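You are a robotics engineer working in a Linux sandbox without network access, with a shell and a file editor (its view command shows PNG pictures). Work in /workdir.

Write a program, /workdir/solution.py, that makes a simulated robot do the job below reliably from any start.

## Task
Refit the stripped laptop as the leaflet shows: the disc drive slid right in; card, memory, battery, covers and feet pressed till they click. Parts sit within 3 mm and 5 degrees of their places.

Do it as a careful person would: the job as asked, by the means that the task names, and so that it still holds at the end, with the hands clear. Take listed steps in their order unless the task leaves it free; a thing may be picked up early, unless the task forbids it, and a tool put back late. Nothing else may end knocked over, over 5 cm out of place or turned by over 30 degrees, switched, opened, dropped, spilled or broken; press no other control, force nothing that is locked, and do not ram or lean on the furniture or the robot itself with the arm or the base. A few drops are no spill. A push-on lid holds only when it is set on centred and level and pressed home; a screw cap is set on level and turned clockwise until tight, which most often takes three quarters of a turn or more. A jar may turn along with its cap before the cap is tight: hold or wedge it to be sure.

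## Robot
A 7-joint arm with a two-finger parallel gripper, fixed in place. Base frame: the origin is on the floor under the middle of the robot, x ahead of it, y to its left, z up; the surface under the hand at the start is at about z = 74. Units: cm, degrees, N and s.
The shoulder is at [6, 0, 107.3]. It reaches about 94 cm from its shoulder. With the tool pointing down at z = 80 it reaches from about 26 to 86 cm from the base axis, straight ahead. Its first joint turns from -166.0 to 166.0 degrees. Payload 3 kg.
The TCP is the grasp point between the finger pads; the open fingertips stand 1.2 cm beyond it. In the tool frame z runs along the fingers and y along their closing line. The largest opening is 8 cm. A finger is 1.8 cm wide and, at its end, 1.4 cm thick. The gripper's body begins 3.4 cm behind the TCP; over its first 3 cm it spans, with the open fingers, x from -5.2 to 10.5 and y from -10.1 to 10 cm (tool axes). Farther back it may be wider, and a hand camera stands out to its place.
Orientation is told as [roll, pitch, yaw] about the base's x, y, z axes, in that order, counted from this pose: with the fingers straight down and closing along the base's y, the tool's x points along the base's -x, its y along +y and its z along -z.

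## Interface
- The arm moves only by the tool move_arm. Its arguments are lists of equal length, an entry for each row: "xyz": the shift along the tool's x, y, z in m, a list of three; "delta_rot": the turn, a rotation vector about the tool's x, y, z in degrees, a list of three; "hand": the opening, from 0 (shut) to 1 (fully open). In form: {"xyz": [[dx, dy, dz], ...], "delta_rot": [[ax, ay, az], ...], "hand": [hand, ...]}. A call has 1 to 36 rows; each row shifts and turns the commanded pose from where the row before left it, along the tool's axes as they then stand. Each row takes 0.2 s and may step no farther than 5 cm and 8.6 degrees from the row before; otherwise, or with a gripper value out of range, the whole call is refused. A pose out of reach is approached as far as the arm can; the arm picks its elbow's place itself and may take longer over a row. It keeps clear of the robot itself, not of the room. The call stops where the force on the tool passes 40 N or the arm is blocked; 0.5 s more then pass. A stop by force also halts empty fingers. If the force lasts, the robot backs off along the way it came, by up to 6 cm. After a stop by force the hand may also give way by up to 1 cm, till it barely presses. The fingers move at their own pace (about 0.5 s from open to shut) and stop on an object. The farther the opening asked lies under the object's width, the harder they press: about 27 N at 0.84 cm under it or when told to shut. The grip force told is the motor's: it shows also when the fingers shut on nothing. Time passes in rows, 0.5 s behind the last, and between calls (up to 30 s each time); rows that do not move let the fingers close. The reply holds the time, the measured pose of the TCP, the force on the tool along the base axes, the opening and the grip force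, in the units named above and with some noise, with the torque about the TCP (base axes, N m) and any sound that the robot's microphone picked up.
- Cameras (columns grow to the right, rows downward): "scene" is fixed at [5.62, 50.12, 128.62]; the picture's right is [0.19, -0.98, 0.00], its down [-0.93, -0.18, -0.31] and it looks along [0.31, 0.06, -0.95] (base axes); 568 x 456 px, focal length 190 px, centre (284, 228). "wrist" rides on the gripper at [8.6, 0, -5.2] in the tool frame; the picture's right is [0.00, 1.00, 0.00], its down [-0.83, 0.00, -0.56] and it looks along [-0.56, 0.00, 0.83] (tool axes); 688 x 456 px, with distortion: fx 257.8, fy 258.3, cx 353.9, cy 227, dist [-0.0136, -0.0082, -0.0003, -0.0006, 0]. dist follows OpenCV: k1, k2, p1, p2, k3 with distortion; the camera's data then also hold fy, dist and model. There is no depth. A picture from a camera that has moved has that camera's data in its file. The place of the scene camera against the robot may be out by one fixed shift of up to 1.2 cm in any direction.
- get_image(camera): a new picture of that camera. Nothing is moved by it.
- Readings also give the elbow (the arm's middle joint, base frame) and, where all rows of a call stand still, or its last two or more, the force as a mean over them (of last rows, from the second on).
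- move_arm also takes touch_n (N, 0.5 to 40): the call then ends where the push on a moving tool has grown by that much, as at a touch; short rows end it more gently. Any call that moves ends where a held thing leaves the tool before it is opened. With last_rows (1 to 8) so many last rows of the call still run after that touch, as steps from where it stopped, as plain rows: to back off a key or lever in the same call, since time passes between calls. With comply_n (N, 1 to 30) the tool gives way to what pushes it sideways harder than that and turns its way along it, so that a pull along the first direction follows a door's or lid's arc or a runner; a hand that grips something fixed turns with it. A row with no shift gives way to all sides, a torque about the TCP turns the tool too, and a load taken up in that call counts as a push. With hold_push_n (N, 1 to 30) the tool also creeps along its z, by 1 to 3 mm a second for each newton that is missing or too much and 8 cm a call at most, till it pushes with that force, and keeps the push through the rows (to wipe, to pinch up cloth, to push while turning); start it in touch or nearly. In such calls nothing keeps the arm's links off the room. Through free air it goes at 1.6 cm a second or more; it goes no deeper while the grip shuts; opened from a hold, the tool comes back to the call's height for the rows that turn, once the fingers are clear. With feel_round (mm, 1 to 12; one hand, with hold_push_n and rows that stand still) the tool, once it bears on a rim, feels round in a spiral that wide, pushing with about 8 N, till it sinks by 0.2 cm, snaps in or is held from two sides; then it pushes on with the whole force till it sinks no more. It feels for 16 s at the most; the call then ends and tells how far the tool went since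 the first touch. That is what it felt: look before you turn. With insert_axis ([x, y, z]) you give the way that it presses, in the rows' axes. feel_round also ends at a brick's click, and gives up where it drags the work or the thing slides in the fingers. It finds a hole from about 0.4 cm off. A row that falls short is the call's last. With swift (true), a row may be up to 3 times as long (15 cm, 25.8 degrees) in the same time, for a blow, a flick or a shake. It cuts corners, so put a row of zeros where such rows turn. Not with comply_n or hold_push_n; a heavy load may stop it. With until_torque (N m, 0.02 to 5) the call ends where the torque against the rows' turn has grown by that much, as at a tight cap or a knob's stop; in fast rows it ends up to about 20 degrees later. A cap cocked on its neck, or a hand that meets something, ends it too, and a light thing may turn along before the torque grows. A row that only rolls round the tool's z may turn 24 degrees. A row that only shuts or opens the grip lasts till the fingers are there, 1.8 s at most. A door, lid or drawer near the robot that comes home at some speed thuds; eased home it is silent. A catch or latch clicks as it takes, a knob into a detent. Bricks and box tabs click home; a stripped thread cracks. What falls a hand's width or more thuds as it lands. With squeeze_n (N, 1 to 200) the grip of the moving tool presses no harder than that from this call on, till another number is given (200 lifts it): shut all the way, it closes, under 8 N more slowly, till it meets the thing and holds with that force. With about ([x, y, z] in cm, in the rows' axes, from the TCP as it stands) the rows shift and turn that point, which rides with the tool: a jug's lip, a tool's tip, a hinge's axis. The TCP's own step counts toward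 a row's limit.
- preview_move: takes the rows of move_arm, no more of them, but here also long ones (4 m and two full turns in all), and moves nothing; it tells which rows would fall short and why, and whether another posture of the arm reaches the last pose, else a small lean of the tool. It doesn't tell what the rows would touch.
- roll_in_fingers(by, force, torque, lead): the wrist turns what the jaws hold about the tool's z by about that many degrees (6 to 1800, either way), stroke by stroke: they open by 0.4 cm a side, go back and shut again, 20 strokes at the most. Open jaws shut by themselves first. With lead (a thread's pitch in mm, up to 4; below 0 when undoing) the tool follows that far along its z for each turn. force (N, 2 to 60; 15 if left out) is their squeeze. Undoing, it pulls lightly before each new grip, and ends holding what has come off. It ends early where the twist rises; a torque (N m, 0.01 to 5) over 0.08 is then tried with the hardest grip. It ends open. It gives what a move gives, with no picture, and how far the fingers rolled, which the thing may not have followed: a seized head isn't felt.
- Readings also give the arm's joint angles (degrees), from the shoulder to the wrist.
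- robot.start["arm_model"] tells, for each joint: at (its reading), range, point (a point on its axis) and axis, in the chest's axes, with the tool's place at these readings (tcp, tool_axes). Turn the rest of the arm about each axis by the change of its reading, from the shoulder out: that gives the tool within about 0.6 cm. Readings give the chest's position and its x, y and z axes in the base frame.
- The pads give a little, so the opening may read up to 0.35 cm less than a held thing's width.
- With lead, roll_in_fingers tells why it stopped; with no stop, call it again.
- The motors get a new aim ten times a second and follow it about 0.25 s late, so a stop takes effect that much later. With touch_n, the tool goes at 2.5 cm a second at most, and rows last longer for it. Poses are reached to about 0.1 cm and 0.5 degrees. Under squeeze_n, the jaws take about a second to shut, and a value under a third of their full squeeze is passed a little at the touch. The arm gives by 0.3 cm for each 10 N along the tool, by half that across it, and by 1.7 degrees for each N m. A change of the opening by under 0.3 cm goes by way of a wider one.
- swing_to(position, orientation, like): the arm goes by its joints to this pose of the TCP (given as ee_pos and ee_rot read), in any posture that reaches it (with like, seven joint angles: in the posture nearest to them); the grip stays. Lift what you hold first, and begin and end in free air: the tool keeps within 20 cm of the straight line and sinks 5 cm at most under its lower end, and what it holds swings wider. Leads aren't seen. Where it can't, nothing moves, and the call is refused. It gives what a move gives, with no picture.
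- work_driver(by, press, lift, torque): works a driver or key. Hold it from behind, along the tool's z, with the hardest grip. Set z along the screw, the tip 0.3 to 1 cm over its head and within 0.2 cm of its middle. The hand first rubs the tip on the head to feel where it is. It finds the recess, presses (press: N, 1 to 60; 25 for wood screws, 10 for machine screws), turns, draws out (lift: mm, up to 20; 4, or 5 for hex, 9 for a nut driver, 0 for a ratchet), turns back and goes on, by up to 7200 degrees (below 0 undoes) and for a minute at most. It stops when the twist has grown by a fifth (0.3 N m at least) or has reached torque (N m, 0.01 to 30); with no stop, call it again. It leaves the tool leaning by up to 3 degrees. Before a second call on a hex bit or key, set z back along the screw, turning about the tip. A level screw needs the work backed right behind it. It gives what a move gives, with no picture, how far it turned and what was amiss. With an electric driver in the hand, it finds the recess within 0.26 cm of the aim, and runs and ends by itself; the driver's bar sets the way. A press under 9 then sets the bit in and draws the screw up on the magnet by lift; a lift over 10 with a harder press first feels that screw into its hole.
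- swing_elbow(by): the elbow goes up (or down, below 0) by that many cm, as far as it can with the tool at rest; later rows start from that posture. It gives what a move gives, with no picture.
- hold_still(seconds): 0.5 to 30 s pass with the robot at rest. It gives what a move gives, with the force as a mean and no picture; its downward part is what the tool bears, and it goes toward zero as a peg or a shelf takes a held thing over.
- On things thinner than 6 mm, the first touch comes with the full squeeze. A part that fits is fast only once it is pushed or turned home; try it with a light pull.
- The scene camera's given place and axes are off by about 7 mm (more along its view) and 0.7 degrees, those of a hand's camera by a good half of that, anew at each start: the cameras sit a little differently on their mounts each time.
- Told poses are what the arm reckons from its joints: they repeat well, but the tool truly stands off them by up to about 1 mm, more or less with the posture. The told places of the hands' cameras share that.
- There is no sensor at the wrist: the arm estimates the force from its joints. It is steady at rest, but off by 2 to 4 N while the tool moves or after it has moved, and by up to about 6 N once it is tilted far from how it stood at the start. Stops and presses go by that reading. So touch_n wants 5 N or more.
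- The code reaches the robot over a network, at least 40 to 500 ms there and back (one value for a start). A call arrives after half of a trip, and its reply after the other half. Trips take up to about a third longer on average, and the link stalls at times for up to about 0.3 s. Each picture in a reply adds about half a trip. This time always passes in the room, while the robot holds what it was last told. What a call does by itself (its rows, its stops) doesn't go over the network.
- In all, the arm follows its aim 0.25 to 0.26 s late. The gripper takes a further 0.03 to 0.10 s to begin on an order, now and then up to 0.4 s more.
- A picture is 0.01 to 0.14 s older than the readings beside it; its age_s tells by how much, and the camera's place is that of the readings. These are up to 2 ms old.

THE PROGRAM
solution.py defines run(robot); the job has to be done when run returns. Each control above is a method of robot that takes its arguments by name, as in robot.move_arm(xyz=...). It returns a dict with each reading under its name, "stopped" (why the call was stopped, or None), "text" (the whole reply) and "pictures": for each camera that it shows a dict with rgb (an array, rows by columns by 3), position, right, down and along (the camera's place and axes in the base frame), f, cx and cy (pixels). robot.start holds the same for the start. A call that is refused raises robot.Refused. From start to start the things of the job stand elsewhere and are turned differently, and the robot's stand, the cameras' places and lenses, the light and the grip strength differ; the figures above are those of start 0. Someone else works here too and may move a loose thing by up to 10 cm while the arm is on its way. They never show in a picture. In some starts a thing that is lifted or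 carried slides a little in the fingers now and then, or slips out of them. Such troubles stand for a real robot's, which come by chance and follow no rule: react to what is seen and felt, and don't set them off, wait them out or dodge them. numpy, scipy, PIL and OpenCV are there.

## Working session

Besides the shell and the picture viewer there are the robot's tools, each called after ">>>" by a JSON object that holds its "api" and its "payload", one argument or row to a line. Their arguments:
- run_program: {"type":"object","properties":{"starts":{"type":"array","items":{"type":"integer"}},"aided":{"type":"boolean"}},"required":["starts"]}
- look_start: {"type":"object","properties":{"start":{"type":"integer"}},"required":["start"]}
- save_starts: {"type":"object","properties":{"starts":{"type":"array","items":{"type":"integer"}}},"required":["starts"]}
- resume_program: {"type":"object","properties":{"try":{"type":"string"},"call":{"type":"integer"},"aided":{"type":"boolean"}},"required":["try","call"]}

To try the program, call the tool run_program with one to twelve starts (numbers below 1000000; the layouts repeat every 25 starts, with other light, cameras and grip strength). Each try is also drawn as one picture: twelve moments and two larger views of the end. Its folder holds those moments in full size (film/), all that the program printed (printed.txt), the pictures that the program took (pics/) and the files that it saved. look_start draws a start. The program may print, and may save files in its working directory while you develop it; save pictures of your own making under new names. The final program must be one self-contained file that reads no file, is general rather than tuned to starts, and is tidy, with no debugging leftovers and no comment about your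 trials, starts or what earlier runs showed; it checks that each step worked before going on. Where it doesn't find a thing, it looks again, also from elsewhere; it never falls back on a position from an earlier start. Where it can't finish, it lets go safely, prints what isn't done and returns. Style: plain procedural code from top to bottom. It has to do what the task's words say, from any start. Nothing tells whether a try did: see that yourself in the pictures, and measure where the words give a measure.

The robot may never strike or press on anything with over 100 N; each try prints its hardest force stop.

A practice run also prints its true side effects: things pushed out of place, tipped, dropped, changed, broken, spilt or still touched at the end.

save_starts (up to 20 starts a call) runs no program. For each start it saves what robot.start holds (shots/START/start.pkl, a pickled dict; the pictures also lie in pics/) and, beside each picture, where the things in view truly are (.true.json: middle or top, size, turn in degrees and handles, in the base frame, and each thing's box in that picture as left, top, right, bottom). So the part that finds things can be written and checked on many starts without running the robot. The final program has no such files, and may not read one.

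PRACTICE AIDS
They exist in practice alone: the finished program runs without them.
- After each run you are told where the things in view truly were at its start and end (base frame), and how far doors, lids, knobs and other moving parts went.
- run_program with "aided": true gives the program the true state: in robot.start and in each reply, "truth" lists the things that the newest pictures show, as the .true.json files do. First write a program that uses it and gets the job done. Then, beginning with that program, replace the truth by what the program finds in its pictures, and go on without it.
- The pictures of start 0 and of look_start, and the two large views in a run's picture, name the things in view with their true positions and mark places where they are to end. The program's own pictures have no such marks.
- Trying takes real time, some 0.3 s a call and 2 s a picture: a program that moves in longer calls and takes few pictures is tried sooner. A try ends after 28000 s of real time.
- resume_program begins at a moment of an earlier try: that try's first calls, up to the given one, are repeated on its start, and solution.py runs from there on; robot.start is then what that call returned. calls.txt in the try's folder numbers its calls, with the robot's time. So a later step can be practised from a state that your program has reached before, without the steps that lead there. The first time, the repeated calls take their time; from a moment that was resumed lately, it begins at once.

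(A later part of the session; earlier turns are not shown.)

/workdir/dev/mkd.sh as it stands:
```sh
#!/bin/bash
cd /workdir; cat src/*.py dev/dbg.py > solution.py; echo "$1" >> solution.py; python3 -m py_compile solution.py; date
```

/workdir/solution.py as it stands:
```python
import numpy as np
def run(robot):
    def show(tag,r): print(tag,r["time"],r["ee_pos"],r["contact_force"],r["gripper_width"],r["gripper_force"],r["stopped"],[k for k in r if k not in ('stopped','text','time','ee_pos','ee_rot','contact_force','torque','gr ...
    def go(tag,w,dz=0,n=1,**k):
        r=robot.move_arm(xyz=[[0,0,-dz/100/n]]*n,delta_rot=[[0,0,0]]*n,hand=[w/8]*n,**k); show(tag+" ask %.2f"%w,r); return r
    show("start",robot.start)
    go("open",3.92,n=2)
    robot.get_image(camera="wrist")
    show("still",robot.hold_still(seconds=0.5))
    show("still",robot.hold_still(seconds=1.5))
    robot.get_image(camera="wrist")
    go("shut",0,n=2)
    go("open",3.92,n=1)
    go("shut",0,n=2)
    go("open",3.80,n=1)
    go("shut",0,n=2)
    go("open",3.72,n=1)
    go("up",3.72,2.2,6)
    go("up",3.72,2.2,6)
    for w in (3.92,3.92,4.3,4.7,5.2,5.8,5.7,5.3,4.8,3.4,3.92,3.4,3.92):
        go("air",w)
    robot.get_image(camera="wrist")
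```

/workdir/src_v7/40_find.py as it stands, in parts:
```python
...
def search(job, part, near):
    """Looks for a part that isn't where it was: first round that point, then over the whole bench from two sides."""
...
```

>>> {"api": "resume_program", "payload": {
  "try": "054_start605",
  "call": 67
}}

```text
start 605: the program ran to its end; ended at 180 s after 27 calls; force stops 0; side effects: none; picture: runs/056_start605/film.png
truly, at the start (base frame, cm): laptop processor middle [43.8, 7.5, 75.5], turned -48.0 degrees; heat pipe middle [23.7, 66.5, 75.9], turned -45.0 degrees; laptop fan middle [48.6, 2.7, 75.8], turned -45.0 degrees; small solid-state disk middle [59.3, 4.4, 75.7], turned 41.0 degrees; slim disc drive middle [10.2, 48.5, 76.2], turned -45.0 degrees; wireless card middle [53.8, -2.3, 75.5], turned -46.0 degrees; laptop memory stick middle [48.6, 13.1, 75.4], turned -41.0 degrees; laptop memory stick middle [55.6, 10.7, 75.4], turned -45.0 degrees; long battery pack middle [-3.7, 65.1, 75.1], turned -101.0 degrees; vented bay cover middle [19.3, 58.2, 75.8], turned -44.0 degrees; plain bay cover middle [65.7, 21.5, 75.8], turned -48.0 degrees; push-in foot middle [52.5, 46.1, 74.8], turned -103.0 degrees; push-in foot middle [71.2, 36.5, 74.8], turned 122.0 degrees; stripped laptop middle [35.0, 33.6, 75.6], turned -45.0 degrees
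truly, at the end (base frame, cm): laptop processor middle [36.4, 33.9, 76.1], turned -45.0 degrees; heat pipe middle [23.7, 66.5, 75.9], turned -45.0 degrees; laptop fan middle [48.6, 2.7, 75.8], turned -45.0 degrees; small solid-state disk middle [59.3, 4.4, 75.7], turned 41.0 degrees; slim disc drive middle [10.2, 48.5, 76.2], turned -45.0 degrees; wireless card middle [53.8, -2.3, 75.5], turned -46.0 degrees; laptop memory stick middle [48.6, 13.1, 75.4], turned -41.0 degrees; laptop memory stick middle [55.6, 10.7, 75.4], turned -45.0 degrees; long battery pack middle [-3.7, 65.1, 75.1], turned -101.0 degrees; vented bay cover middle [19.3, 58.2, 75.8], turned -44.0 degrees; plain bay cover middle [65.7, 21.5, 75.8], turned -48.0 degrees; push-in foot middle [52.5, 46.1, 74.8], turned -103.0 degrees; push-in foot middle [71.2, 36.5, 74.8], turned 122.0 degrees; stripped laptop middle [35.0, 33.6, 75.6], turned -45.0 degrees; leaflet middle [59.9, 61.5, 87.3], turned -42.0 degrees
start 140.1 [36.43, 33.83, 77.3] [-0.5, 0.2, 0.2] 3.4 43.9 None []
open ask 3.92 142.2 [36.41, 33.87, 77.32] [0.3, 0.7, 0.3] 3.67 0.1 None []
still 144.4 [36.41, 33.87, 77.32] [0.2, 0.7, 0.4] 3.93 0.1 None []
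still 146.9 [36.41, 33.87, 77.32] [0.3, 0.7, 0.4] 3.93 0.0 None []
shut ask 0.00 149.2 [36.41, 33.87, 77.32] [0.5, 0.9, 0.6] 3.36 44.0 None []
open ask 3.92 150.5 [36.4, 33.87, 77.32] [0.3, 0.7, 0.6] 3.91 0.1 None []
shut ask 0.00 152.3 [36.41, 33.88, 77.32] [0.3, 0.5, 0.5] 3.36 42.7 None []
open ask 3.80 154.0 [36.41, 33.88, 77.32] [0.3, 0.4, 0.5] 3.78 0.1 None []
shut ask 0.00 155.5 [36.4, 33.88, 77.31] [0.5, 0.3, 0.3] 3.36 44.6 None []
open ask 3.72 157.2 [36.41, 33.88, 77.32] [0.7, 0.2, 0.3] 3.67 0.1 None []
up ask 3.72 159.5 [36.44, 33.92, 79.48] [0.1, 1.0, -0.2] 3.67 0.0 None []
up ask 3.72 161.7 [36.39, 33.87, 81.69] [-0.4, -0.4, 0.2] 3.67 0.0 None []
air ask 3.92 163.3 [36.39, 33.87, 81.69] [-0.5, -0.3, 0.0] 3.99 0.1 None []
air ask 3.92 164.5 [36.39, 33.87, 81.69] [-0.5, -0.2, 0.1] 3.97 0.0 None []
air ask 4.30 165.7 [36.39, 33.87, 81.69] [-0.7, -0.1, 0.4] 4.26 0.1 None []
air ask 4.70 167.1 [36.39, 33.87, 81.69] [-0.8, -0.3, 0.3] 4.66 0.0 None []
air ask 5.20 168.4 [36.39, 33.87, 81.69] [-0.7, -0.4, 0.2] 5.17 0.1 None []
air ask 5.80 169.7 [36.39, 33.87, 81.69] [-0.4, -0.4, 0.3] 5.75 0.1 None []
air ask 5.70 170.8 [36.39, 33.87, 81.69] [-0.5, -0.1, 0.3] 5.75 0.1 None []
air ask 5.30 172.0 [36.39, 33.87, 81.69] [-0.6, 0.0, 0.5] 5.25 0.1 None []
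air ask 4.80 173.7 [36.39, 33.87, 81.69] [-0.2, 0.1, 0.6] 4.77 0.1 None []
air ask 3.40 175.1 [36.39, 33.87, 81.69] [-0.5, -0.1, 0.6] 3.36 0.1 None []
air ask 3.92 176.4 [36.39, 33.87, 81.69] [-0.5, 0.1, 0.8] 3.97 0.0 None []
air ask 3.40 177.6 [36.39, 33.87, 81.69] [-0.4, 0.2, 0.9] 3.36 0.1 None []
air ask 3.92 179.0 [36.39, 33.87, 81.69] [-0.2, -0.1, 0.9] 3.97 0.0 None []
```

```bash
cd /workdir; python - <<'EOF'
s=open('solution.py').read()
s=s[:s.index('    show("start"')]
open('dev/probe_head.py','w').write(s)
s+='''    go("open",3.92,n=2)
    show("still",robot.hold_still(seconds=1.5))
    robot.get_image(camera="wrist")
    for k in range(4): go("up",3.92,0.35,1)
    robot.get_image(camera="wrist")
    go("down",3.92,-1.4,4)
    go("narrow",3.55)
    for k in range(4): go("up",3.55,0.35,1)
    robot.get_image(camera="wrist")
'''
open('solution.py','w').write(s)
EOF
```

```text
(no output)
```

>>> {"api": "resume_program", "payload": {
  "try": "054_start605",
  "call": 67
}}

```text
start 605: the program ran to its end; ended at 165 s after 15 calls; force stops 0; side effects: none; picture: runs/057_start605/film.png
truly, at the start (base frame, cm): laptop processor middle [43.8, 7.5, 75.5], turned -48.0 degrees; heat pipe middle [23.7, 66.5, 75.9], turned -45.0 degrees; laptop fan middle [48.6, 2.7, 75.8], turned -45.0 degrees; small solid-state disk middle [59.3, 4.4, 75.7], turned 41.0 degrees; slim disc drive middle [10.2, 48.5, 76.2], turned -45.0 degrees; wireless card middle [53.8, -2.3, 75.5], turned -46.0 degrees; laptop memory stick middle [48.6, 13.1, 75.4], turned -41.0 degrees; laptop memory stick middle [55.6, 10.7, 75.4], turned -45.0 degrees; long battery pack middle [-3.7, 65.1, 75.1], turned -101.0 degrees; vented bay cover middle [19.3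, 58.2, 75.8], turned -44.0 degrees; plain bay cover middle [65.7, 21.5, 75.8], turned -48.0 degrees; push-in foot middle [52.5, 46.1, 74.8], turned -103.0 degrees; push-in foot middle [71.2, 36.5, 74.8], turned 122.0 degrees; stripped laptop middle [35.0, 33.6, 75.6], turned -45.0 degrees
truly, at the end (base frame, cm): laptop processor middle [36.4, 33.9, 76.1], turned -45.0 degrees; heat pipe middle [23.7, 66.5, 75.9], turned -45.0 degrees; slim disc drive middle [10.2, 48.5, 76.2], turned -45.0 degrees; laptop memory stick middle [48.6, 13.1, 75.4], turned -41.0 degrees; laptop memory stick middle [55.6, 10.7, 75.4], turned -45.0 degrees; long battery pack middle [-3.7, 65.1, 75.1], turned -101.0 degrees; vented bay cover middle [19.3, 58.2, 75.8], turned -44.0 degrees; plain bay cover middle [65.7, 21.5, 75.8], turned -48.0 degrees; push-in foot middle [52.5, 46.1, 74.8], turned -103.0 degrees; push-in foot middle [71.2, 36.5, 74.8], turned 122.0 degrees; stripped laptop middle [35.1, 33.6, 75.6], turned -45.0 degrees; leaflet middle [59.9, 61.5, 87.3], turned -42.0 degrees
open ask 3.92 142.2 [36.41, 33.87, 77.32] [0.3, 0.7, 0.3] 3.67 0.1 None []
still 144.7 [36.41, 33.87, 77.32] [0.1, 0.6, 0.3] 3.93 0.1 None []
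up ask 3.92 147.2 [36.41, 33.87, 77.32] [1.0, 1.8, -8.8] 3.93 0.1 None []
up ask 3.92 149.3 [36.41, 33.93, 77.51] [-1.0, 1.7, -14.2] 3.93 0.1 None []
up ask 3.92 151.2 [36.37, 33.86, 77.91] [-0.7, -0.8, -14.2] 3.93 0.0 None []
up ask 3.92 154.8 [36.43, 33.86, 78.25] [0.5, 0.8, -15.1] 3.93 0.1 None []
down ask 3.92 157.9 [36.46, 33.87, 77.35] [-2.9, -3.7, 1.0] 3.93 0.0 None []
narrow ask 3.55 159.8 [36.46, 33.85, 77.3] [-0.3, -0.1, 0.7] 3.55 0.0 None []
up ask 3.55 161.0 [36.39, 33.82, 77.61] [-0.9, 0.3, 0.1] 3.55 0.1 None []
up ask 3.55 162.2 [36.42, 33.84, 77.97] [-0.8, -0.1, -0.6] 3.55 0.1 None []
up ask 3.55 163.4 [36.43, 33.85, 78.39] [-0.3, 0.5, -0.1] 3.55 0.1 None []
up ask 3.55 164.5 [36.41, 33.83, 78.69] [-0.9, 0.7, 0.7] 3.55 0.1 None []
```

```bash
cd /workdir; cp dev/probe_head.py solution.py; cat >> solution.py <<'EOF'
    for w in (3.92,3.82,4.0,4.1):
        go("open",w,n=1)
        go("up",w,0.6,2)
        go("down",w,-0.6,2)
        go("shut",0,n=1)
    go("open",3.75,n=1)
    go("up",3.75,3,6)
EOF
```

```text
(no output)
```

>>> {"api": "resume_program", "payload": {
  "try": "054_start605",
  "call": 67
}}

```text
start 605: the program ran to its end; ended at 169 s after 18 calls; force stops 0; side effects: none; picture: runs/058_start605/film.png
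truly, at the start (base frame, cm): laptop processor middle [43.8, 7.5, 75.5], turned -48.0 degrees; heat pipe middle [23.7, 66.5, 75.9], turned -45.0 degrees; laptop fan middle [48.6, 2.7, 75.8], turned -45.0 degrees; small solid-state disk middle [59.3, 4.4, 75.7], turned 41.0 degrees; slim disc drive middle [10.2, 48.5, 76.2], turned -45.0 degrees; wireless card middle [53.8, -2.3, 75.5], turned -46.0 degrees; laptop memory stick middle [48.6, 13.1, 75.4], turned -41.0 degrees; laptop memory stick middle [55.6, 10.7, 75.4], turned -45.0 degrees; long battery pack middle [-3.7, 65.1, 75.1], turned -101.0 degrees; vented bay cover middle [19.3, 58.2, 75.8], turned -44.0 degrees; plain bay cover middle [65.7, 21.5, 75.8], turned -48.0 degrees; push-in foot middle [52.5, 46.1, 74.8], turned -103.0 degrees; push-in foot middle [71.2, 36.5, 74.8], turned 122.0 degrees; stripped laptop middle [35.0, 33.6, 75.6], turned -45.0 degrees
truly, at the end (base frame, cm): laptop processor middle [36.4, 33.9, 76.1], turned -45.0 degrees; heat pipe middle [23.7, 66.5, 75.9], turned -45.0 degrees; laptop fan middle [48.6, 2.7, 75.8], turned -45.0 degrees; small solid-state disk middle [59.3, 4.4, 75.7], turned 41.0 degrees; slim disc drive middle [10.2, 48.5, 76.2], turned -45.0 degrees; laptop memory stick middle [48.6, 13.1, 75.4], turned -41.0 degrees; laptop memory stick middle [55.6, 10.7, 75.4], turned -45.0 degrees; long battery pack middle [-3.7, 65.1, 75.1], turned -101.0 degrees; vented bay cover middle [19.3, 58.2, 75.8], turned -44.0 degrees; plain bay cover middle [65.7, 21.5, 75.8], turned -48.0 degrees; push-in foot middle [52.5, 46.1, 74.8], turned -103.0 degrees; push-in foot middle [71.2, 36.5, 74.8], turned 122.0 degrees; stripped laptop middle [35.0, 33.6, 75.6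], turned -45.0 degrees; leaflet middle [59.9, 61.5, 87.3], turned -42.0 degrees
open ask 3.92 141.5 [36.39, 33.86, 77.31] [0.2, 0.8, 0.6] 3.78 0.1 None []
up ask 3.92 143.4 [36.4, 33.85, 77.61] [0.4, 2.2, -9.1] 3.93 0.1 None []
down ask 3.92 145.3 [36.41, 33.85, 77.61] [-3.6, -2.7, 6.1] 3.93 0.1 None []
shut ask 0.00 146.8 [36.42, 33.9, 77.52] [-1.1, 0.3, 5.9] 0.0 30.9 None []
open ask 3.82 148.6 [36.42, 33.92, 77.54] [-0.3, 0.9, 1.4] 3.8 0.0 None []
up ask 3.82 150.1 [36.41, 33.85, 77.91] [-0.1, 0.1, 0.5] 3.8 0.1 None []
down ask 3.82 151.4 [36.39, 33.85, 77.28] [-0.1, -0.4, 0.8] 3.8 0.0 None []
shut ask 0.00 152.7 [36.39, 33.86, 77.28] [-0.1, -0.6, 0.7] 3.36 44.3 None []
open ask 4.00 154.2 [36.4, 33.86, 77.28] [0.0, -0.5, 0.5] 3.91 0.0 None []
up ask 4.00 155.5 [36.39, 33.85, 77.67] [0.6, 0.6, -4.6] 3.91 0.1 None []
down ask 4.00 156.8 [36.39, 33.87, 77.54] [-2.9, -3.0, 5.5] 3.91 0.1 None []
shut ask 0.00 158.4 [36.5, 33.93, 77.52] [0.0, 0.4, 4.3] 0.0 33.6 None []
open ask 4.10 160.6 [36.41, 33.84, 77.55] [-2.3, -2.5, 2.5] 3.93 0.1 None []
up ask 4.10 162.1 [36.41, 33.84, 77.55] [1.1, 1.3, -7.8] 3.93 0.1 None []
down ask 4.10 163.4 [36.41, 33.84, 77.55] [-3.0, -3.3, 7.1] 3.93 0.1 None []
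shut ask 0.00 164.9 [36.52, 33.96, 77.52] [-0.9, 0.7, 4.1] 0.0 33.2 None []
open ask 3.75 166.3 [36.46, 33.88, 77.33] [0.2, -0.7, 1.2] 3.8 0.0 None []
up ask 3.75 168.5 [36.35, 33.88, 80.3] [0.2, -0.3, 0.1] 3.8 0.1 None []
```

```bash
cd /workdir; cat > dev/rel.py <<'EOF'
import re,glob,sys,numpy as np,collections
np.set_printoptions(suppress=True,precision=2,linewidth=200)
pat=re.compile(r'#(\d+) mo t(\d+) \[(.*?)\] F \[(.*?)\] w ([\d.]+)(.*)')
def rows(f):
    part=None;calls=[]
    for l in open(f):
        if l.startswith('====='): part=' '.join(l.split()[1:-2])
        m=pat.search(l)
        if m: calls.append((int(m[1]),np.array(m[3].split(),float),np.array(m[4].split(),float),float(m[5]),m[6]))
        if '-> put_in True' in l: yield part,calls[-3:]
if __name__=='__main__':
    D=collections.defaultdict(list)
    for f in sorted(glob.glob(sys.argv[1]+'/log.txt')):
        for part,(a,b,c) in rows(f):
            ax='y' if abs(abs(a[1][5])-90)>45 else 'x'
            D[(part,ax)].append((f.split('/')[1],a[1][:3],a[3],b[3],c[3],c[2]-b[2],np.linalg.norm((b[1]-a[1])[:2]),np.linalg.norm((b[2]-a[2])[:2]),'limit' in b[4]+c[4],c[2][2],a[1][3:5]))
    for k,v in sorted(D.items(),key=lambda kv:int(kv[0][0].split()[0])):
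        w=np.array([x[2:5] for x in v]);z=np.array([x[1][2] for x in v])
        print(k,len(v),'z',z.min(),z.max(),'w',w.min(0),w.max(0),'shift max %.2f'%max(x[6] for x in v),'dF med %.1f max %.1f'%(np.median([x[7] for x in v]),max(x[7] for x in v)),'Fz min',min(x[9] for x in v))
        for x in v:
            if x[8] or x[7]>5 or x[9]<-4: print('     ',x)
EOF
python dev/rel.py 'runs/0[45][035]_*' | cut -c1-250; grep -n "def hand_clear" -A22 src/*.py
```

```text
('0 processor', 'y') 28 z 3.2 3.39 w [3.37 3.71 3.86] [3.45 3.94 3.94] shift max 0.06 dF med 0.6 max 1.5 Fz min -3.3
('0 processor', 'x') 8 z 3.46 3.69 w [3.38 3.87 3.87] [3.43 4.4  3.93] shift max 0.11 dF med 0.6 max 1.6 Fz min -1.2
      ('053_start517', array([0.79, 1.1 , 3.63]), 3.41, 4.4, 3.89, array([-0.8,  0.8, -3. ]), np.float64(0.10770329614268999), np.float64(1.61245154965971), True, np.float64(0.2), array([ -0. , -10.3]))
('1 fan', 'x') 36 z 3.72 3.94 w [4.69 5.18 5.18] [4.74 5.25 5.25] shift max 0.04 dF med 0.4 max 1.5 Fz min -2.6
('2 heat pipe', 'y') 35 z 3.55 4.4 w [3.49 3.9  3.99] [3.57 4.05 4.06] shift max 0.12 dF med 0.5 max 4.2 Fz min -2.5
('2 heat pipe', 'x') 1 z 4.75 4.75 w [5.48 5.98 5.98] [5.48 5.98 5.98] shift max 0.01 dF med 0.3 max 0.3 Fz min -0.4
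('3 card', 'x') 30 z 3.91 4.21 w [2.55 3.07 3.07] [2.64 3.49 3.14] shift max 0.09 dF med 0.9 max 2.2 Fz min -2.9
      ('050_start502', array([ 6.31, -0.19,  3.97]), 2.62, 3.49, 3.1, array([-1.9,  3. , -2.3]), np.float64(0.08944271909999166), np.float64(1.5652475842498528), True, np.float64(-0.2), array([0.3, 0.1]))
('3 card', 'y') 6 z 4.44 4.63 w [2.88 3.38 3.38] [2.9  3.39 3.39] shift max 0.01 dF med 0.2 max 0.6 Fz min -1.0
('4 memory', 'x') 36 z 3.78 4.08 w [2.88 3.38 3.38] [2.94 3.45 3.45] shift max 0.06 dF med 0.3 max 1.6 Fz min -2.1
('5 memory', 'x') 38 z 3.83 4.18 w [2.87 3.38 3.38] [2.94 3.45 3.45] shift max 0.09 dF med 0.9 max 2.4 Fz min -3.0
('6 disk', 'y') 36 z 4.44 4.57 w [5.28 5.78 5.78] [5.34 6.2  5.85] shift max 0.22 dF med 0.4 max 2.1 Fz min -2.2
      ('053_start521', array([11.61, -6.99,  4.54]), 5.3, 6.2, 5.81, array([-0.9,  1.3, -3.3]), np.float64(0.21999999999999975), np.float64(2.1213203435596424), True, np.float64(-1.4), array([ 0.5, -0.2]))
('8 vented cover', 'y') 39 z 4.38 4.8 w [1.29 1.78 1.78] [1.35 1.86 1.84] shift max 0.16 dF med 0.8 max 3.2 Fz min -1.7
('9 plain cover', 'y') 35 z 4.45 4.79 w [1.28 1.78 1.78] [1.35 1.84 1.84] shift max 0.09 dF med 0.8 max 5.2 Fz min -2.4
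      ('053_start523', array([ 6.59, -7.03,  4.52]), 1.34, 1.84, 1.84, array([-1.2,  0.5, -1.7]), np.float64(0.0), np.float64(5.2), False, np.float64(1.7), array([0.1, 0.2]))
('10 battery', 'y') 71 z 3.48 4.96 w [4.64 5.14 5.14] [4.69 5.2  5.2 ] shift max 0.16 dF med 0.9 max 6.3 Fz min -3.4
      ('050_start515', array([0.12, 9.03, 4.7 ]), 4.68, 5.18, 5.18, array([ 0. , -1.7, -0.1]), np.float64(0.0), np.float64(6.264982043070835), False, np.float64(0.3), array([ 1. , -0.1]))
      ('053_start525', array([-0.07,  9.93,  4.96]), 4.67, 5.17, 5.17, array([-0.7,  1.2, -1.4]), np.float64(0.03162277660168318), np.float64(5.412947441089743), False, np.float64(-0.8), array([-0. , -9.6]))
('11 foot', 'y') 28 z 4.39 4.81 w [1.29 1.79 1.79] [2.57 3.07 3.07] shift max 0.21 dF med 2.0 max 4.8 Fz min -2.4
('11 foot', 'x') 7 z 4.42 4.65 w [2.31 2.81 2.81] [2.34 3.39 2.85] shift max 0.15 dF med 2.6 max 4.1 Fz min -1.1
      ('040_start238', array([13.52,  8.77,  4.47]), 2.34, 3.39, 2.81, array([ 0.1, -1.6, -6.1]), np.float64(0.070710678118655), np.float64(1.7088007490635064), True, np.float64(1.2), array([-0.1, -2.9]))
('12 foot', 'y') 35 z 4.39 4.92 w [1.29 1.79 1.79] [2.54 3.05 3.05] shift max 0.18 dF med 2.0 max 6.2 Fz min -2.4
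      ('040_start233', array([-13.53,   8.8 ,   4.39]), 1.31, 1.82, 1.82, array([ 0.4, -0.7,  1.3]), np.float64(0.0), np.float64(5.021951811795889), False, np.float64(0.3), array([0.4, 0. ]))
      ('050_start501', array([-13.41,   8.77,   4.55]), 1.31, 1.81, 1.81, array([-1.4,  0.1, -1.7]), np.float64(0.0), np.float64(5.818934610390462), False, np.float64(-0.3), array([-0.1, -1.4]))
      ('050_start512', array([-13.53,   8.8 ,   4.5 ]), 1.33, 1.84, 1.84, array([ 1.2, -0.5, -3.5]), np.float64(0.014142135623730649), np.float64(5.78013840664737), False, np.float64(-1.3), array([-0. , -2.4]))
      ('053_start516', array([-13.46,   8.81,   4.46]), 1.32, 1.8, 1.8, array([ 1.2, -1.6, -2.1]), np.float64(0.009999999999999787), np.float64(6.161168720299745), False, np.float64(-0.7), array([-0.2, -2.8]))
('12 foot', 'x') 4 z 4.47 4.68 w [2.3 2.8 2.8] [2.34 2.85 2.85] shift max 0.07 dF med 1.5 max 3.1 Fz min -2.0
src/40_find.py:59:def hand_clear(job, tool, narrow, wide, things):
src/40_find.py-60-    """Whether the hand at this pose keeps off the bench, the leaflet and the things, and out from under them."""
src/40_find.py-61-    points = hand_points(narrow, wide)
src/40_find.py-62-    points, room = apply(tool, points[:, :3]), points[:, 3]
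src/40_find.py-63-    if np.any(points[:, 2] - 1.5 * room < job["laptop"][2, 3] - 0.1):
src/40_find.py-64-        return False
src/40_find.py-65-    if job["leaflet"] is not None:
src/40_find.py-66-        x, y, z = apply(inverse(job["leaflet"]), points).T
src/40_find.py-67-        if np.any((np.abs(x) < 21.4 + room) & (y < 30 + room) & (z < 0.4 + room)):
src/40_find.py-68-            return False
src/40_find.py-69-    for thing, T in things:
src/40_find.py-70-        local = apply(inverse(T), points)[:, None]
src/40_find.py-71-        low, high = thing["solids"][:, 0] - [0, 0, 2], thing["solids"][:, 1]
src/40_find.py-72-        if np.any(np.minimum(local - low, high - local).min(2) > -room[:, None]):
src/40_find.py-73-            return False
src/40_find.py-74-    return True
src/40_find.py-75-
src/40_find.py-76-
src/40_find.py-77-def look_at(job, point, side=0.0, height=CRUISE, pitch=0.0):
src/40_find.py-78-    """A view of the point from as nearly over it as the hand can go, turned by side from the arm's direction."""
src/40_find.py-79-    toward, attempts = bearing(job, point), 0
src/40_find.py-80-    for ahead, left, extra in sorted(grid(np.arange(-18, 16, 3), np.arange(-9, 10, 3), (0, -30, 30)),
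src/40_find.py-81-                                     key=lambda place: length(place / [1, 1, 5])):
```

```bash
cd /workdir; sed -n 40,58p src/40_find.py; cp dev/probe_head.py solution.py; cat >> solution.py <<'EOF'
    t=go("open",3.8,n=1)["time"]
    for rep in (1,2):
      for w in (3.6,3.68,3.72,3.76,3.80,3.86,3.92):
        hand=([0,0]+[w/8]*rep)*8;n=len(hand)
        r=robot.move_arm(xyz=[[0,0,0]]*n,delta_rot=[[0,0,0]]*n,hand=hand)
        print(rep,w,"cycle %.2f"%((r["time"]-t-0.9)/8),r["gripper_width"],r["stopped"]);t=r["time"]
    go("open",3.5,n=1)
    go("open",3.8,n=1)
    t=go("up",3.8,3,6)["time"]
    for d in (0.1,0.2,0.28,0.32,0.4,0.52,1.0):
        hand=[3.4/8,(3.4+d)/8]*8;n=len(hand)
        r=robot.move_arm(xyz=[[0,0,0]]*n,delta_rot=[[0,0,0]]*n,hand=hand)
        print("air",d,"cycle %.2f"%((r["time"]-t-0.9)/8),r["gripper_width"],r["stopped"]);t=r["time"]
EOF
```

```text
    for thing, T in things_besides(job, part):
        local = apply(inverse(T), point)
        for low, high in thing["solids"]:
            if np.all(local[:2] > low[:2] - 0.1) and np.all(local[:2] < high[:2] + 0.1):
                heights.append(apply(T, [*local[:2], high[2]])[2] - job["laptop"][2, 3])
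    return max(heights)


def hand_points(narrow, wide):
    """Points on the hand, each with the room it needs, while the fingers go between two openings."""
    fingers = np.r_[grid(np.linspace(-0.9, 0.9, 9), np.linspace(narrow / 2 + 0.03, wide / 2 + 1.47, 12), TIP, 0.0),
                    grid((-0.9, 0, 0.9), np.linspace(narrow / 2 + 0.03, wide / 2 + 1.55, 4), (0.3, -0.7), 0.0),
                    grid((-1, 0, 1), wide / 2 + 2.8, -2.4, 0.3)]
    wrist = [(7 * np.cos(a), 7 * np.sin(a), z, 1.5) for a in np.arange(12) * np.pi / 6 for z in (-15, -20, -25, -30)]
    body = grid(np.linspace(-4, 3.2, 7), np.linspace(-10, 10, 17), (-3.6, -8, -12), 0.6)
    camera = grid(np.linspace(7.5, 10.5, 4), np.linspace(-2.2, 2.2, 5), (-4, -8), 0.6)
    return np.r_[fingers, fingers * [1, -1, 1, 1], body, camera, wrist]
```

>>> {"api": "resume_program", "payload": {
  "try": "054_start605",
  "call": 67
}}

```text
start 605: the program ran to its end; ended at 303 s after 25 calls; force stops 0; side effects: none; picture: runs/059_start605/film.png
truly, at the start (base frame, cm): laptop processor middle [43.8, 7.5, 75.5], turned -48.0 degrees; heat pipe middle [23.7, 66.5, 75.9], turned -45.0 degrees; laptop fan middle [48.6, 2.7, 75.8], turned -45.0 degrees; small solid-state disk middle [59.3, 4.4, 75.7], turned 41.0 degrees; slim disc drive middle [10.2, 48.5, 76.2], turned -45.0 degrees; wireless card middle [53.8, -2.3, 75.5], turned -46.0 degrees; laptop memory stick middle [48.6, 13.1, 75.4], turned -41.0 degrees; laptop memory stick middle [55.6, 10.7, 75.4], turned -45.0 degrees; long battery pack middle [-3.7, 65.1, 75.1], turned -101.0 degrees; vented bay cover middle [19.3, 58.2, 75.8], turned -44.0 degrees; plain bay cover middle [65.7, 21.5, 75.8], turned -48.0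 degrees; push-in foot middle [52.5, 46.1, 74.8], turned -103.0 degrees; push-in foot middle [71.2, 36.5, 74.8], turned 122.0 degrees; stripped laptop middle [35.0, 33.6, 75.6], turned -45.0 degrees
truly, at the end (base frame, cm): laptop processor middle [36.4, 33.9, 76.1], turned -44.0 degrees; heat pipe middle [23.7, 66.5, 75.9], turned -45.0 degrees; laptop fan middle [48.6, 2.7, 75.8], turned -45.0 degrees; small solid-state disk middle [59.3, 4.4, 75.7], turned 41.0 degrees; slim disc drive middle [10.2, 48.5, 76.2], turned -45.0 degrees; laptop memory stick middle [48.6, 13.1, 75.4], turned -41.0 degrees; laptop memory stick middle [55.6, 10.7, 75.4], turned -45.0 degrees; long battery pack middle [-3.7, 65.1, 75.1], turned -101.0 degrees; vented bay cover middle [19.3, 58.2, 75.8], turned -44.0 degrees; plain bay cover middle [65.7, 21.5, 75.8], turned -48.0 degrees; push-in foot middle [52.5, 46.1, 74.8], turned -103.0 degrees; push-in foot middle [71.2, 36.5, 74.8], turned 122.0 degrees; stripped laptop middle [35.0, 33.6, 75.6], turned -45.0 degrees; leaflet middle [59.9, 61.5, 87.3], turned -42.0 degrees
open ask 3.80 141.8 [36.41, 33.88, 77.31] [0.8, 1.3, 0.9] 3.93 0.1 None []
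1 3.6 cycle 0.87 3.84 None
1 3.68 cycle 0.82 3.91 None
1 3.72 cycle 0.74 3.67 None
1 3.76 cycle 0.88 3.78 None
1 3.8 cycle 0.90 3.78 None
1 3.86 cycle 0.81 3.97 None
1 3.92 cycle 0.84 3.91 None
2 3.6 cycle 1.19 3.44 None
2 3.68 cycle 0.90 3.53 None
2 3.72 cycle 0.93 3.57 None
2 3.76 cycle 1.01 3.78 None
2 3.8 cycle 0.89 3.78 None
2 3.86 cycle 1.30 3.7 None
2 3.92 cycle 0.91 3.86 None
open ask 3.50 259.5 [36.42, 33.88, 77.28] [-0.8, -0.5, 0.8] 3.49 1.4 None []
open ask 3.80 261.1 [36.42, 33.88, 77.29] [-0.7, -0.5, 1.0] 3.78 0.1 None []
up ask 3.80 263.3 [36.38, 33.82, 80.29] [-0.7, -0.3, 0.6] 3.78 0.1 None []
air 0.1 cycle 0.49 3.49 None
air 0.2 cycle 0.56 3.84 None
air 0.28 cycle 0.55 3.67 None
air 0.32 cycle 0.41 3.67 None
air 0.4 cycle 0.53 3.76 None
air 0.52 cycle 0.79 3.95 None
air 1.0 cycle 0.81 4.45 None
```

```bash
cd /workdir; python - <<'EOF'
import sys;sys.path.insert(0,'dev')
from rel import *
for want in ('2 heat pipe','0 processor'):
  out=[]
  for f in sorted(glob.glob('runs/0[45][0357]_*/log.txt')):
    for part,(a,b,c) in rows(f):
        if part==want and abs(abs(a[1][5])-90)>45: out.append((a[1][2],'%s %s w %.2f %.2f %.2f Fz %.1f'%(f.split('/')[1][-3:],a[1][:5],a[3],b[3],c[3],c[2][2])))
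  print(want)
  for _,s in sorted(out)[:22]: print(s)
EOF
```

```text
2 heat pipe
502 [ 1.04  1.22  3.55 -0.3   0.3 ] w 3.54 3.92 4.04 Fz -0.8
506 [ 1.05  1.16  3.56 -0.1   0.5 ] w 3.56 3.92 4.06 Fz -0.1
508 [1.04 1.19 3.57 0.   1.3 ] w 3.56 3.93 4.06 Fz 1.3
231 [1.12 1.23 3.58 0.1  0.5 ] w 3.54 3.92 4.03 Fz -1.6
504 [ 1.06  1.21  3.58 -0.2   0.3 ] w 3.52 3.91 4.03 Fz -0.2
414 [ 1.09  1.22  3.59 -0.1   0.9 ] w 3.55 3.92 4.03 Fz -2.3
517 [ 1.14  1.15  3.59 -0.3   0.8 ] w 3.52 3.92 4.03 Fz 1.4
233 [ 1.11  1.2   3.61 -0.1   0.4 ] w 3.54 3.92 4.03 Fz -0.5
511 [ 1.11  1.18  3.61 -0.5   0.5 ] w 3.51 3.92 4.03 Fz 0.7
409 [  1.32   1.22   3.62   0.1  -10.2 ] w 3.54 3.93 4.02 Fz -0.5
501 [1.08 1.19 3.62 1.   0.3 ] w 3.54 3.90 4.03 Fz 0.1
516 [ 1.08  1.17  3.62 -0.4   0.4 ] w 3.54 3.93 4.05 Fz 0.5
521 [ 1.08  1.24  3.63 -0.1  -0.  ] w 3.52 3.92 4.03 Fz -0.9
230 [ 1.    1.25  3.64 -0.1  -0.1 ] w 3.54 3.93 4.05 Fz 0.9
513 [ 1.13  1.21  3.64 -0.1   0.7 ] w 3.55 3.92 4.05 Fz 0.6
515 [ 1.13  1.21  3.64 -0.4   1.  ] w 3.53 3.91 4.03 Fz 1.8
530 [1.15 1.22 3.64 0.   0.9 ] w 3.52 3.92 4.03 Fz -0.3
236 [ 1.07  1.18  3.66 -0.3   1.3 ] w 3.53 3.91 4.03 Fz -1.3
238 [ 1.05  1.19  3.67 -0.1  -0.  ] w 3.55 3.90 4.06 Fz 1.7
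234 [ 1.3   1.23  3.69  0.2  -9.7 ] w 3.53 3.93 4.03 Fz 0.4
534 [ 1.34  1.16  3.69 -0.4  -9.8 ] w 3.52 3.90 4.03 Fz 0.5
405 [ 1.07  1.18  3.71 -0.3   0.4 ] w 3.55 3.94 4.06 Fz -0.9
0 processor
522 [ 0.88  1.15  3.2  -0.1  -0.  ] w 3.39 3.71 3.88 Fz -0.6
239 [ 0.89  1.17  3.21  0.3  -0.5 ] w 3.40 3.90 3.90 Fz -3.3
501 [ 0.64  1.22  3.21  0.2  -0.  ] w 3.41 3.90 3.90 Fz 0.3
524 [0.77 1.27 3.21 0.3  0.7 ] w 3.40 3.91 3.91 Fz -0.8
250 [ 0.91  1.22  3.23 -0.2   1.2 ] w 3.39 3.86 3.86 Fz 0.8
515 [0.8  1.21 3.23 0.   0.  ] w 3.42 3.91 3.92 Fz 0.9
510 [ 0.75  1.2   3.24 -0.2   0.4 ] w 3.38 3.91 3.91 Fz -2.5
521 [ 0.86  1.14  3.24 -0.3   0.4 ] w 3.39 3.87 3.89 Fz -1.0
519 [ 0.77  1.15  3.25 -0.1   0.1 ] w 3.42 3.90 3.92 Fz -0.9
520 [0.73 1.21 3.25 0.4  1.2 ] w 3.38 3.87 3.88 Fz -0.7
238 [ 0.75  1.19  3.26 -0.1   0.1 ] w 3.43 3.94 3.94 Fz 1.3
518 [0.78 1.16 3.26 0.2  0.2 ] w 3.39 3.90 3.90 Fz -0.9
530 [ 0.9   1.17  3.26 -0.5  -0.1 ] w 3.40 3.90 3.90 Fz -0.3
534 [ 0.89  1.19  3.26 -0.2   1.6 ] w 3.40 3.90 3.90 Fz -1.2
235 [ 0.84  1.19  3.27 -0.3   1.1 ] w 3.45 3.90 3.93 Fz -0.2
275 [ 0.79  1.19  3.27 -0.6   0.4 ] w 3.40 3.91 3.91 Fz -1.4
414 [ 0.86  1.24  3.27  0.1  -0.  ] w 3.40 3.89 3.89 Fz -3.9
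502 [ 0.82  1.19  3.27 -0.3   0.3 ] w 3.40 3.90 3.90 Fz -1.7
506 [0.81 1.19 3.27 0.3  0.1 ] w 3.42 3.92 3.92 Fz -0.4
237 [ 0.81  1.15  3.28  0.2  -0.  ] w 3.43 3.92 3.92 Fz 0.6
231 [0.78 1.18 3.3  0.2  0.4 ] w 3.39 3.89 3.89 Fz -1.7
405 [ 0.9   1.22  3.3   0.3  -0.3 ] w 3.43 3.90 3.94 Fz -0.2
```

```bash
cd /workdir; cat > solution.py <<'EOF'
import numpy as np
def run(robot):
    def go(*ws,dz=0,**k):
        n=len(ws)
        return robot.move_arm(xyz=[[0,0,-dz/100/n]]*n,delta_rot=[[0,0,0]]*n,hand=[w/8 for w in ws],**k)
    def trial(*calls):
        r=go(0,0);out=[r["gripper_width"],"|"];t=r["time"]
        for ws in calls:
            r=go(*ws);out+=[r["gripper_width"],"(%.1f)"%(r["time"]-t)];t=r["time"]
        out+=["still"]+[robot.hold_still(seconds=0.5)["gripper_width"] for _ in range(2)]
        out+=["rows"]+[go(ws[-1])["gripper_width"] for _ in range(2)]
        print(calls,*out)
    for _ in range(2):
        for w in (3.62,3.7,3.8):
            trial((w,));trial((w,w))
        for w in (3.7,3.8):
            trial((4.3,),(w,));trial((4.3,w));trial((4.3,4.3,w,w));trial((4.12,),(w,))
    go(0);go(3.78);go(*[3.78]*6,dz=3)
EOF
```

```text
(no output)
```

>>> {"api": "resume_program", "payload": {
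  "try": "054_start605",
  "call": 67
}}

```text
start 605: the program ran to its end; ended at 419 s after 179 calls; force stops 0; side effects: none; picture: runs/060_start605/film.png
truly, at the start (base frame, cm): laptop processor middle [43.8, 7.5, 75.5], turned -48.0 degrees; heat pipe middle [23.7, 66.5, 75.9], turned -45.0 degrees; laptop fan middle [48.6, 2.7, 75.8], turned -45.0 degrees; small solid-state disk middle [59.3, 4.4, 75.7], turned 41.0 degrees; slim disc drive middle [10.2, 48.5, 76.2], turned -45.0 degrees; wireless card middle [53.8, -2.3, 75.5], turned -46.0 degrees; laptop memory stick middle [48.6, 13.1, 75.4], turned -41.0 degrees; laptop memory stick middle [55.6, 10.7, 75.4], turned -45.0 degrees; long battery pack middle [-3.7, 65.1, 75.1], turned -101.0 degrees; vented bay cover middle [19.3, 58.2, 75.8], turned -44.0 degrees; plain bay cover middle [65.7, 21.5, 75.8], turned -48.0 degrees; push-in foot middle [52.5, 46.1, 74.8], turned -103.0 degrees; push-in foot middle [71.2, 36.5, 74.8], turned 122.0 degrees; stripped laptop middle [35.0, 33.6, 75.6], turned -45.0 degrees
truly, at the end (base frame, cm): laptop processor middle [36.4, 33.8, 76.1], turned -45.0 degrees; heat pipe middle [23.7, 66.5, 75.9], turned -45.0 degrees; laptop fan middle [48.6, 2.7, 75.8], turned -45.0 degrees; small solid-state disk middle [59.3, 4.4, 75.7], turned 41.0 degrees; slim disc drive middle [10.2, 48.5, 76.2], turned -45.0 degrees; laptop memory stick middle [48.6, 13.1, 75.4], turned -41.0 degrees; laptop memory stick middle [55.6, 10.7, 75.4], turned -45.0 degrees; long battery pack middle [-3.7, 65.1, 75.1], turned -101.0 degrees; vented bay cover middle [19.3, 58.2, 75.8], turned -44.0 degrees; plain bay cover middle [65.7, 21.5, 75.8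], turned -48.0 degrees; push-in foot middle [52.5, 46.1, 74.8], turned -103.0 degrees; push-in foot middle [71.2, 36.5, 74.8], turned 122.0 degrees; stripped laptop middle [35.0, 33.5, 75.6], turned -45.0 degrees; leaflet middle [59.9, 61.5, 87.3], turned -42.0 degrees
((3.62,),) 3.4 | 3.91 (1.7) still 3.93 3.49 rows 3.46 3.89
((3.62, 3.62),) 3.36 | 3.72 (1.9) still 3.46 3.93 rows 3.46 3.89
((3.7,),) 3.36 | 3.67 (1.7) still 3.67 3.67 rows 3.67 3.67
((3.7, 3.7),) 3.36 | 3.51 (1.4) still 3.55 3.78 rows 3.93 3.93
((3.8,),) 3.36 | 3.61 (1.4) still 3.63 4.01 rows 3.63 3.63
((3.8, 3.8),) 3.36 | 3.63 (1.4) still 3.63 3.93 rows 3.93 3.93
((4.3,), (3.7,)) 3.36 | 3.95 (1.4) 3.53 (1.9) still 3.63 3.53 rows 3.53 3.74
((4.3, 3.7),) 3.36 | 3.49 (1.4) still 3.53 3.53 rows 3.53 3.53
((4.3, 4.3, 3.7, 3.7),) 3.36 | 3.53 (2.5) still 3.53 3.93 rows 3.7 3.7
((4.12,), (3.7,)) 3.36 | 3.93 (1.9) 3.53 (1.8) still 3.53 3.93 rows 3.7 3.7
((4.3,), (3.8,)) 3.36 | 3.95 (1.3) 3.63 (1.9) still 3.63 3.99 rows 3.63 3.65
((4.3, 3.8),) 3.36 | 3.63 (2.1) still 3.67 3.63 rows 3.65 3.59
((4.3, 4.3, 3.8, 3.8),) 3.36 | 3.63 (2.5) still 3.65 3.93 rows 3.93 3.65
((4.12,), (3.8,)) 3.36 | 3.93 (1.3) 3.63 (1.9) still 3.93 3.63 rows 3.65 3.63
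((3.62,),) 3.36 | 3.49 (2.2) still 3.46 3.49 rows 3.46 3.97
((3.62, 3.62),) 3.36 | 3.49 (1.9) still 3.4 3.49 rows 3.38 3.49
((3.7,),) 3.36 | 3.93 (1.6) still 3.97 3.53 rows 3.55 3.7
((3.7, 3.7),) 3.36 | 3.67 (1.4) still 3.67 3.67 rows 3.67 3.67
((3.8,),) 3.36 | 3.78 (1.3) still 3.78 3.78 rows 3.78 3.78
((3.8, 3.8),) 3.36 | 3.78 (1.6) still 3.78 3.78 rows 3.78 3.78
((4.3,), (3.7,)) 3.36 | 3.95 (1.5) 3.4 (1.8) still 3.7 3.7 rows 3.7 3.7
((4.3, 3.7),) 3.36 | 3.55 (1.6) still 3.53 3.7 rows 3.7 3.7
((4.3, 4.3, 3.7, 3.7),) 3.36 | 3.7 (2.6) still 3.7 3.7 rows 3.7 3.7
((4.12,), (3.7,)) 3.36 | 3.93 (1.5) 3.53 (1.9) still 3.53 3.57 rows 3.93 3.93
((4.3,), (3.8,)) 3.36 | 3.95 (1.3) 3.59 (1.9) still 3.63 3.93 rows 3.93 3.7
((4.3, 3.8),) 3.36 | 3.65 (2.2) still 3.63 3.93 rows 3.93 3.93
((4.3, 4.3, 3.8, 3.8),) 3.36 | 3.63 (2.5) still 3.63 3.65 rows 3.61 3.63
((4.12,), (3.8,)) 3.36 | 3.93 (1.3) 3.63 (1.9) still 3.63 3.93 rows 3.93 3.93
```

```bash
cd /workdir; cp dev/probe_head.py solution.py; cat >> solution.py <<'EOF'
    for w,s in ((4.5,3),(3.92,3),(4.5,1),(4.5,8)):
        go("open s%d"%s,w,n=2,squeeze_n=s)
        go("up",w,0.7,2)
        go("down",w,-0.7,2)
        go("shut",0,n=1,squeeze_n=200)
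    go("open",3.75,n=1)
    go("up",3.75,3,6,touch_n=6)
EOF
```

```text
(no output)
```

>>> {"api": "resume_program", "payload": {
  "try": "054_start605",
  "call": 67
}}

```text
start 605: the program ran to its end; ended at 183 s after 18 calls; force stops 0; side effects: none; picture: runs/061_start605/film.png
truly, at the start (base frame, cm): laptop processor middle [43.8, 7.5, 75.5], turned -48.0 degrees; heat pipe middle [23.7, 66.5, 75.9], turned -45.0 degrees; laptop fan middle [48.6, 2.7, 75.8], turned -45.0 degrees; small solid-state disk middle [59.3, 4.4, 75.7], turned 41.0 degrees; slim disc drive middle [10.2, 48.5, 76.2], turned -45.0 degrees; wireless card middle [53.8, -2.3, 75.5], turned -46.0 degrees; laptop memory stick middle [48.6, 13.1, 75.4], turned -41.0 degrees; laptop memory stick middle [55.6, 10.7, 75.4], turned -45.0 degrees; long battery pack middle [-3.7, 65.1, 75.1], turned -101.0 degrees; vented bay cover middle [19.3, 58.2, 75.8], turned -44.0 degrees; plain bay cover middle [65.7, 21.5, 75.8], turned -48.0 degrees; push-in foot middle [52.5, 46.1, 74.8], turned -103.0 degrees; push-in foot middle [71.2, 36.5, 74.8], turned 122.0 degrees; stripped laptop middle [35.0, 33.6, 75.6], turned -45.0 degrees
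truly, at the end (base frame, cm): laptop processor middle [36.3, 33.9, 76.1], turned -45.0 degrees; heat pipe middle [23.7, 66.5, 75.9], turned -45.0 degrees; laptop fan middle [48.6, 2.7, 75.8], turned -45.0 degrees; small solid-state disk middle [59.3, 4.4, 75.7], turned 41.0 degrees; slim disc drive middle [10.2, 48.5, 76.2], turned -45.0 degrees; laptop memory stick middle [48.6, 13.1, 75.4], turned -41.0 degrees; laptop memory stick middle [55.6, 10.7, 75.4], turned -45.0 degrees; long battery pack middle [-3.7, 65.1, 75.1], turned -101.0 degrees; vented bay cover middle [19.3, 58.2, 75.8], turned -44.0 degrees; plain bay cover middle [65.7, 21.5, 75.8], turned -48.0 degrees; push-in foot middle [52.5, 46.1, 74.8], turned -103.0 degrees; push-in foot middle [71.2, 36.5, 74.8], turned 122.0 degrees; stripped laptop middle [34.9, 33.6, 75.6], turned -45.0 degrees; leaflet middle [59.9, 61.5, 87.3], turned -42.0 degrees
open s3 ask 4.50 146.3 [36.46, 33.83, 77.31] [1.8, 0.9, 0.6] 3.95 0.1 None []
up ask 4.50 147.8 [36.35, 33.79, 77.51] [0.2, 0.4, -13.8] 3.95 0.1 None []
down ask 4.50 149.1 [36.43, 33.86, 77.31] [-2.1, -3.1, -1.6] 3.95 0.0 None []
shut ask 0.00 151.0 [36.42, 33.85, 77.31] [0.1, -0.1, 1.3] 3.36 44.1 None []
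open s3 ask 3.92 153.4 [36.43, 33.86, 77.31] [-0.3, -0.4, 1.2] 3.89 0.1 None []
up ask 3.92 154.8 [36.41, 33.85, 77.98] [0.1, -0.2, -1.0] 3.89 0.1 None []
down ask 3.92 156.2 [36.4, 33.87, 77.34] [1.0, -0.6, 0.7] 3.89 0.1 None []
shut ask 0.00 157.6 [36.4, 33.87, 77.34] [1.1, -0.8, 0.7] 3.36 43.8 None []
open s1 ask 4.50 163.8 [36.39, 33.86, 77.34] [0.8, -1.2, 0.8] 3.95 0.0 None []
up ask 4.50 165.2 [36.4, 33.79, 77.45] [1.4, -0.1, -13.5] 3.95 0.0 None []
down ask 4.50 166.6 [36.47, 33.82, 77.33] [-0.2, -4.8, -2.5] 3.95 0.0 None []
shut ask 0.00 168.7 [36.45, 33.81, 77.34] [0.5, -0.5, 1.1] 3.36 42.8 None []
open s8 ask 4.50 174.8 [36.46, 33.83, 77.34] [2.3, -2.4, 3.4] 3.95 0.0 None []
up ask 4.50 176.2 [36.33, 33.8, 77.45] [0.5, 0.2, -13.5] 3.95 0.1 None []
down ask 4.50 177.5 [36.39, 33.88, 77.35] [-3.0, -2.4, -2.5] 3.95 0.1 None []
shut ask 0.00 179.2 [36.39, 33.86, 77.34] [0.6, 0.3, 2.6] 3.36 42.9 None []
open ask 3.75 180.8 [36.4, 33.83, 77.22] [-0.8, -0.1, 0.6] 3.78 0.1 None []
up ask 3.75 183.0 [36.38, 33.92, 80.33] [-0.2, -0.6, -0.1] 3.78 0.0 None []
```

```bash
cd /workdir; cat > solution.py <<'EOF'
import numpy as np
def run(robot):
    def go(*ws,dz=0,**k):
        n=len(ws)
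        return robot.move_arm(xyz=[[0,0,-dz/100/n]]*n,delta_rot=[[0,0,0]]*n,hand=[w/8 for w in ws],**k)
    def trial(m,s):
        r=go(0,0,squeeze_n=200);out=[r["gripper_width"],"|"];t=r["time"];w=r["gripper_width"]+m
        r=go(w,w,squeeze_n=s);out+=[r["gripper_width"],"(%.1f)"%(r["time"]-t)]
        out+=["rows"]+[go(w)["gripper_width"] for _ in range(3)]
        print(m,s,"ask %.2f"%w,*out)
    for _ in range(3):
        for s in (3,10):
            for m in (0.24,0.31,0.35,0.42): trial(m,s)
    go(0);go(3.78);go(*[3.78]*6,dz=3)
EOF
```

```text
(no output)
```

>>> {"api": "resume_program", "payload": {
  "try": "054_start605",
  "call": 67
}}

```text
start 605: the program ran to its end; ended at 307 s after 123 calls; force stops 0; side effects: none; picture: runs/062_start605/film.png
truly, at the start (base frame, cm): laptop processor middle [43.8, 7.5, 75.5], turned -48.0 degrees; heat pipe middle [23.7, 66.5, 75.9], turned -45.0 degrees; laptop fan middle [48.6, 2.7, 75.8], turned -45.0 degrees; small solid-state disk middle [59.3, 4.4, 75.7], turned 41.0 degrees; slim disc drive middle [10.2, 48.5, 76.2], turned -45.0 degrees; wireless card middle [53.8, -2.3, 75.5], turned -46.0 degrees; laptop memory stick middle [48.6, 13.1, 75.4], turned -41.0 degrees; laptop memory stick middle [55.6, 10.7, 75.4], turned -45.0 degrees; long battery pack middle [-3.7, 65.1, 75.1], turned -101.0 degrees; vented bay cover middle [19.3, 58.2, 75.8], turned -44.0 degrees; plain bay cover middle [65.7, 21.5, 75.8], turned -48.0 degrees; push-in foot middle [52.5, 46.1, 74.8], turned -103.0 degrees; push-in foot middle [71.2, 36.5, 74.8], turned 122.0 degrees; stripped laptop middle [35.0, 33.6, 75.6], turned -45.0 degrees
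truly, at the end (base frame, cm): laptop processor middle [36.4, 33.9, 76.1], turned -45.0 degrees; heat pipe middle [23.7, 66.5, 75.9], turned -45.0 degrees; laptop fan middle [48.6, 2.7, 75.8], turned -45.0 degrees; small solid-state disk middle [59.3, 4.4, 75.7], turned 41.0 degrees; slim disc drive middle [10.2, 48.5, 76.2], turned -45.0 degrees; laptop memory stick middle [48.6, 13.1, 75.4], turned -41.0 degrees; laptop memory stick middle [55.6, 10.7, 75.4], turned -45.0 degrees; long battery pack middle [-3.7, 65.1, 75.1], turned -101.0 degrees; vented bay cover middle [19.3, 58.2, 75.8], turned -44.0 degrees; plain bay cover middle [65.7, 21.5, 75.8], turned -48.0 degrees; push-in foot middle [52.5, 46.1, 74.8], turned -103.0 degrees; push-in foot middle [71.2, 36.5, 74.8], turned 122.0 degrees; stripped laptop middle [35.0, 33.6, 75.6], turned -45.0 degrees; leaflet middle [59.9, 61.5, 87.3], turned -42.0 degrees
0.24 3 ask 3.64 3.4 | 3.89 (1.9) rows 3.57 3.57 3.57
0.31 3 ask 3.67 3.36 | 3.67 (1.4) rows 3.67 3.67 3.67
0.35 3 ask 3.71 3.36 | 3.97 (1.9) rows 3.63 3.63 3.63
0.42 3 ask 3.78 3.36 | 3.78 (1.6) rows 3.78 3.78 3.78
0.24 10 ask 3.60 3.36 | 3.49 (1.9) rows 3.57 3.57 3.57
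0.31 10 ask 3.67 3.36 | 3.49 (1.3) rows 3.63 3.63 3.63
0.35 10 ask 3.71 3.36 | 3.67 (1.4) rows 3.67 3.67 3.67
0.42 10 ask 3.78 3.36 | 3.78 (1.5) rows 3.78 3.78 3.78
0.24 3 ask 3.60 3.36 | 3.67 (1.6) rows 3.67 3.67 3.67
0.31 3 ask 3.67 3.36 | 3.67 (1.4) rows 3.67 3.67 3.67
0.35 3 ask 3.71 3.36 | 3.67 (1.4) rows 3.67 3.67 3.67
0.42 3 ask 3.78 3.36 | 3.78 (1.6) rows 3.78 3.78 3.78
0.24 10 ask 3.60 3.36 | 3.67 (2.0) rows 3.67 3.67 3.67
0.31 10 ask 3.67 3.36 | 3.67 (1.5) rows 3.67 3.67 3.67
0.35 10 ask 3.71 3.36 | 3.67 (1.3) rows 3.67 3.67 3.67
0.42 10 ask 3.78 3.36 | 3.78 (1.6) rows 3.78 3.78 3.78
0.24 3 ask 3.60 3.36 | 3.67 (1.8) rows 3.67 3.67 3.67
0.31 3 ask 3.67 3.36 | 3.67 (1.4) rows 3.67 3.67 3.67
0.35 3 ask 3.71 3.36 | 3.67 (1.5) rows 3.67 3.67 3.67
0.42 3 ask 3.78 3.36 | 3.78 (1.6) rows 3.78 3.78 3.78
0.24 10 ask 3.60 3.36 | 3.89 (1.8) rows 3.59 3.59 3.59
0.31 10 ask 3.67 3.36 | 3.67 (1.4) rows 3.67 3.67 3.67
0.35 10 ask 3.71 3.36 | 3.67 (1.9) rows 3.67 3.67 3.67
0.42 10 ask 3.78 3.36 | 3.78 (1.8) rows 3.78 3.78 3.78
```

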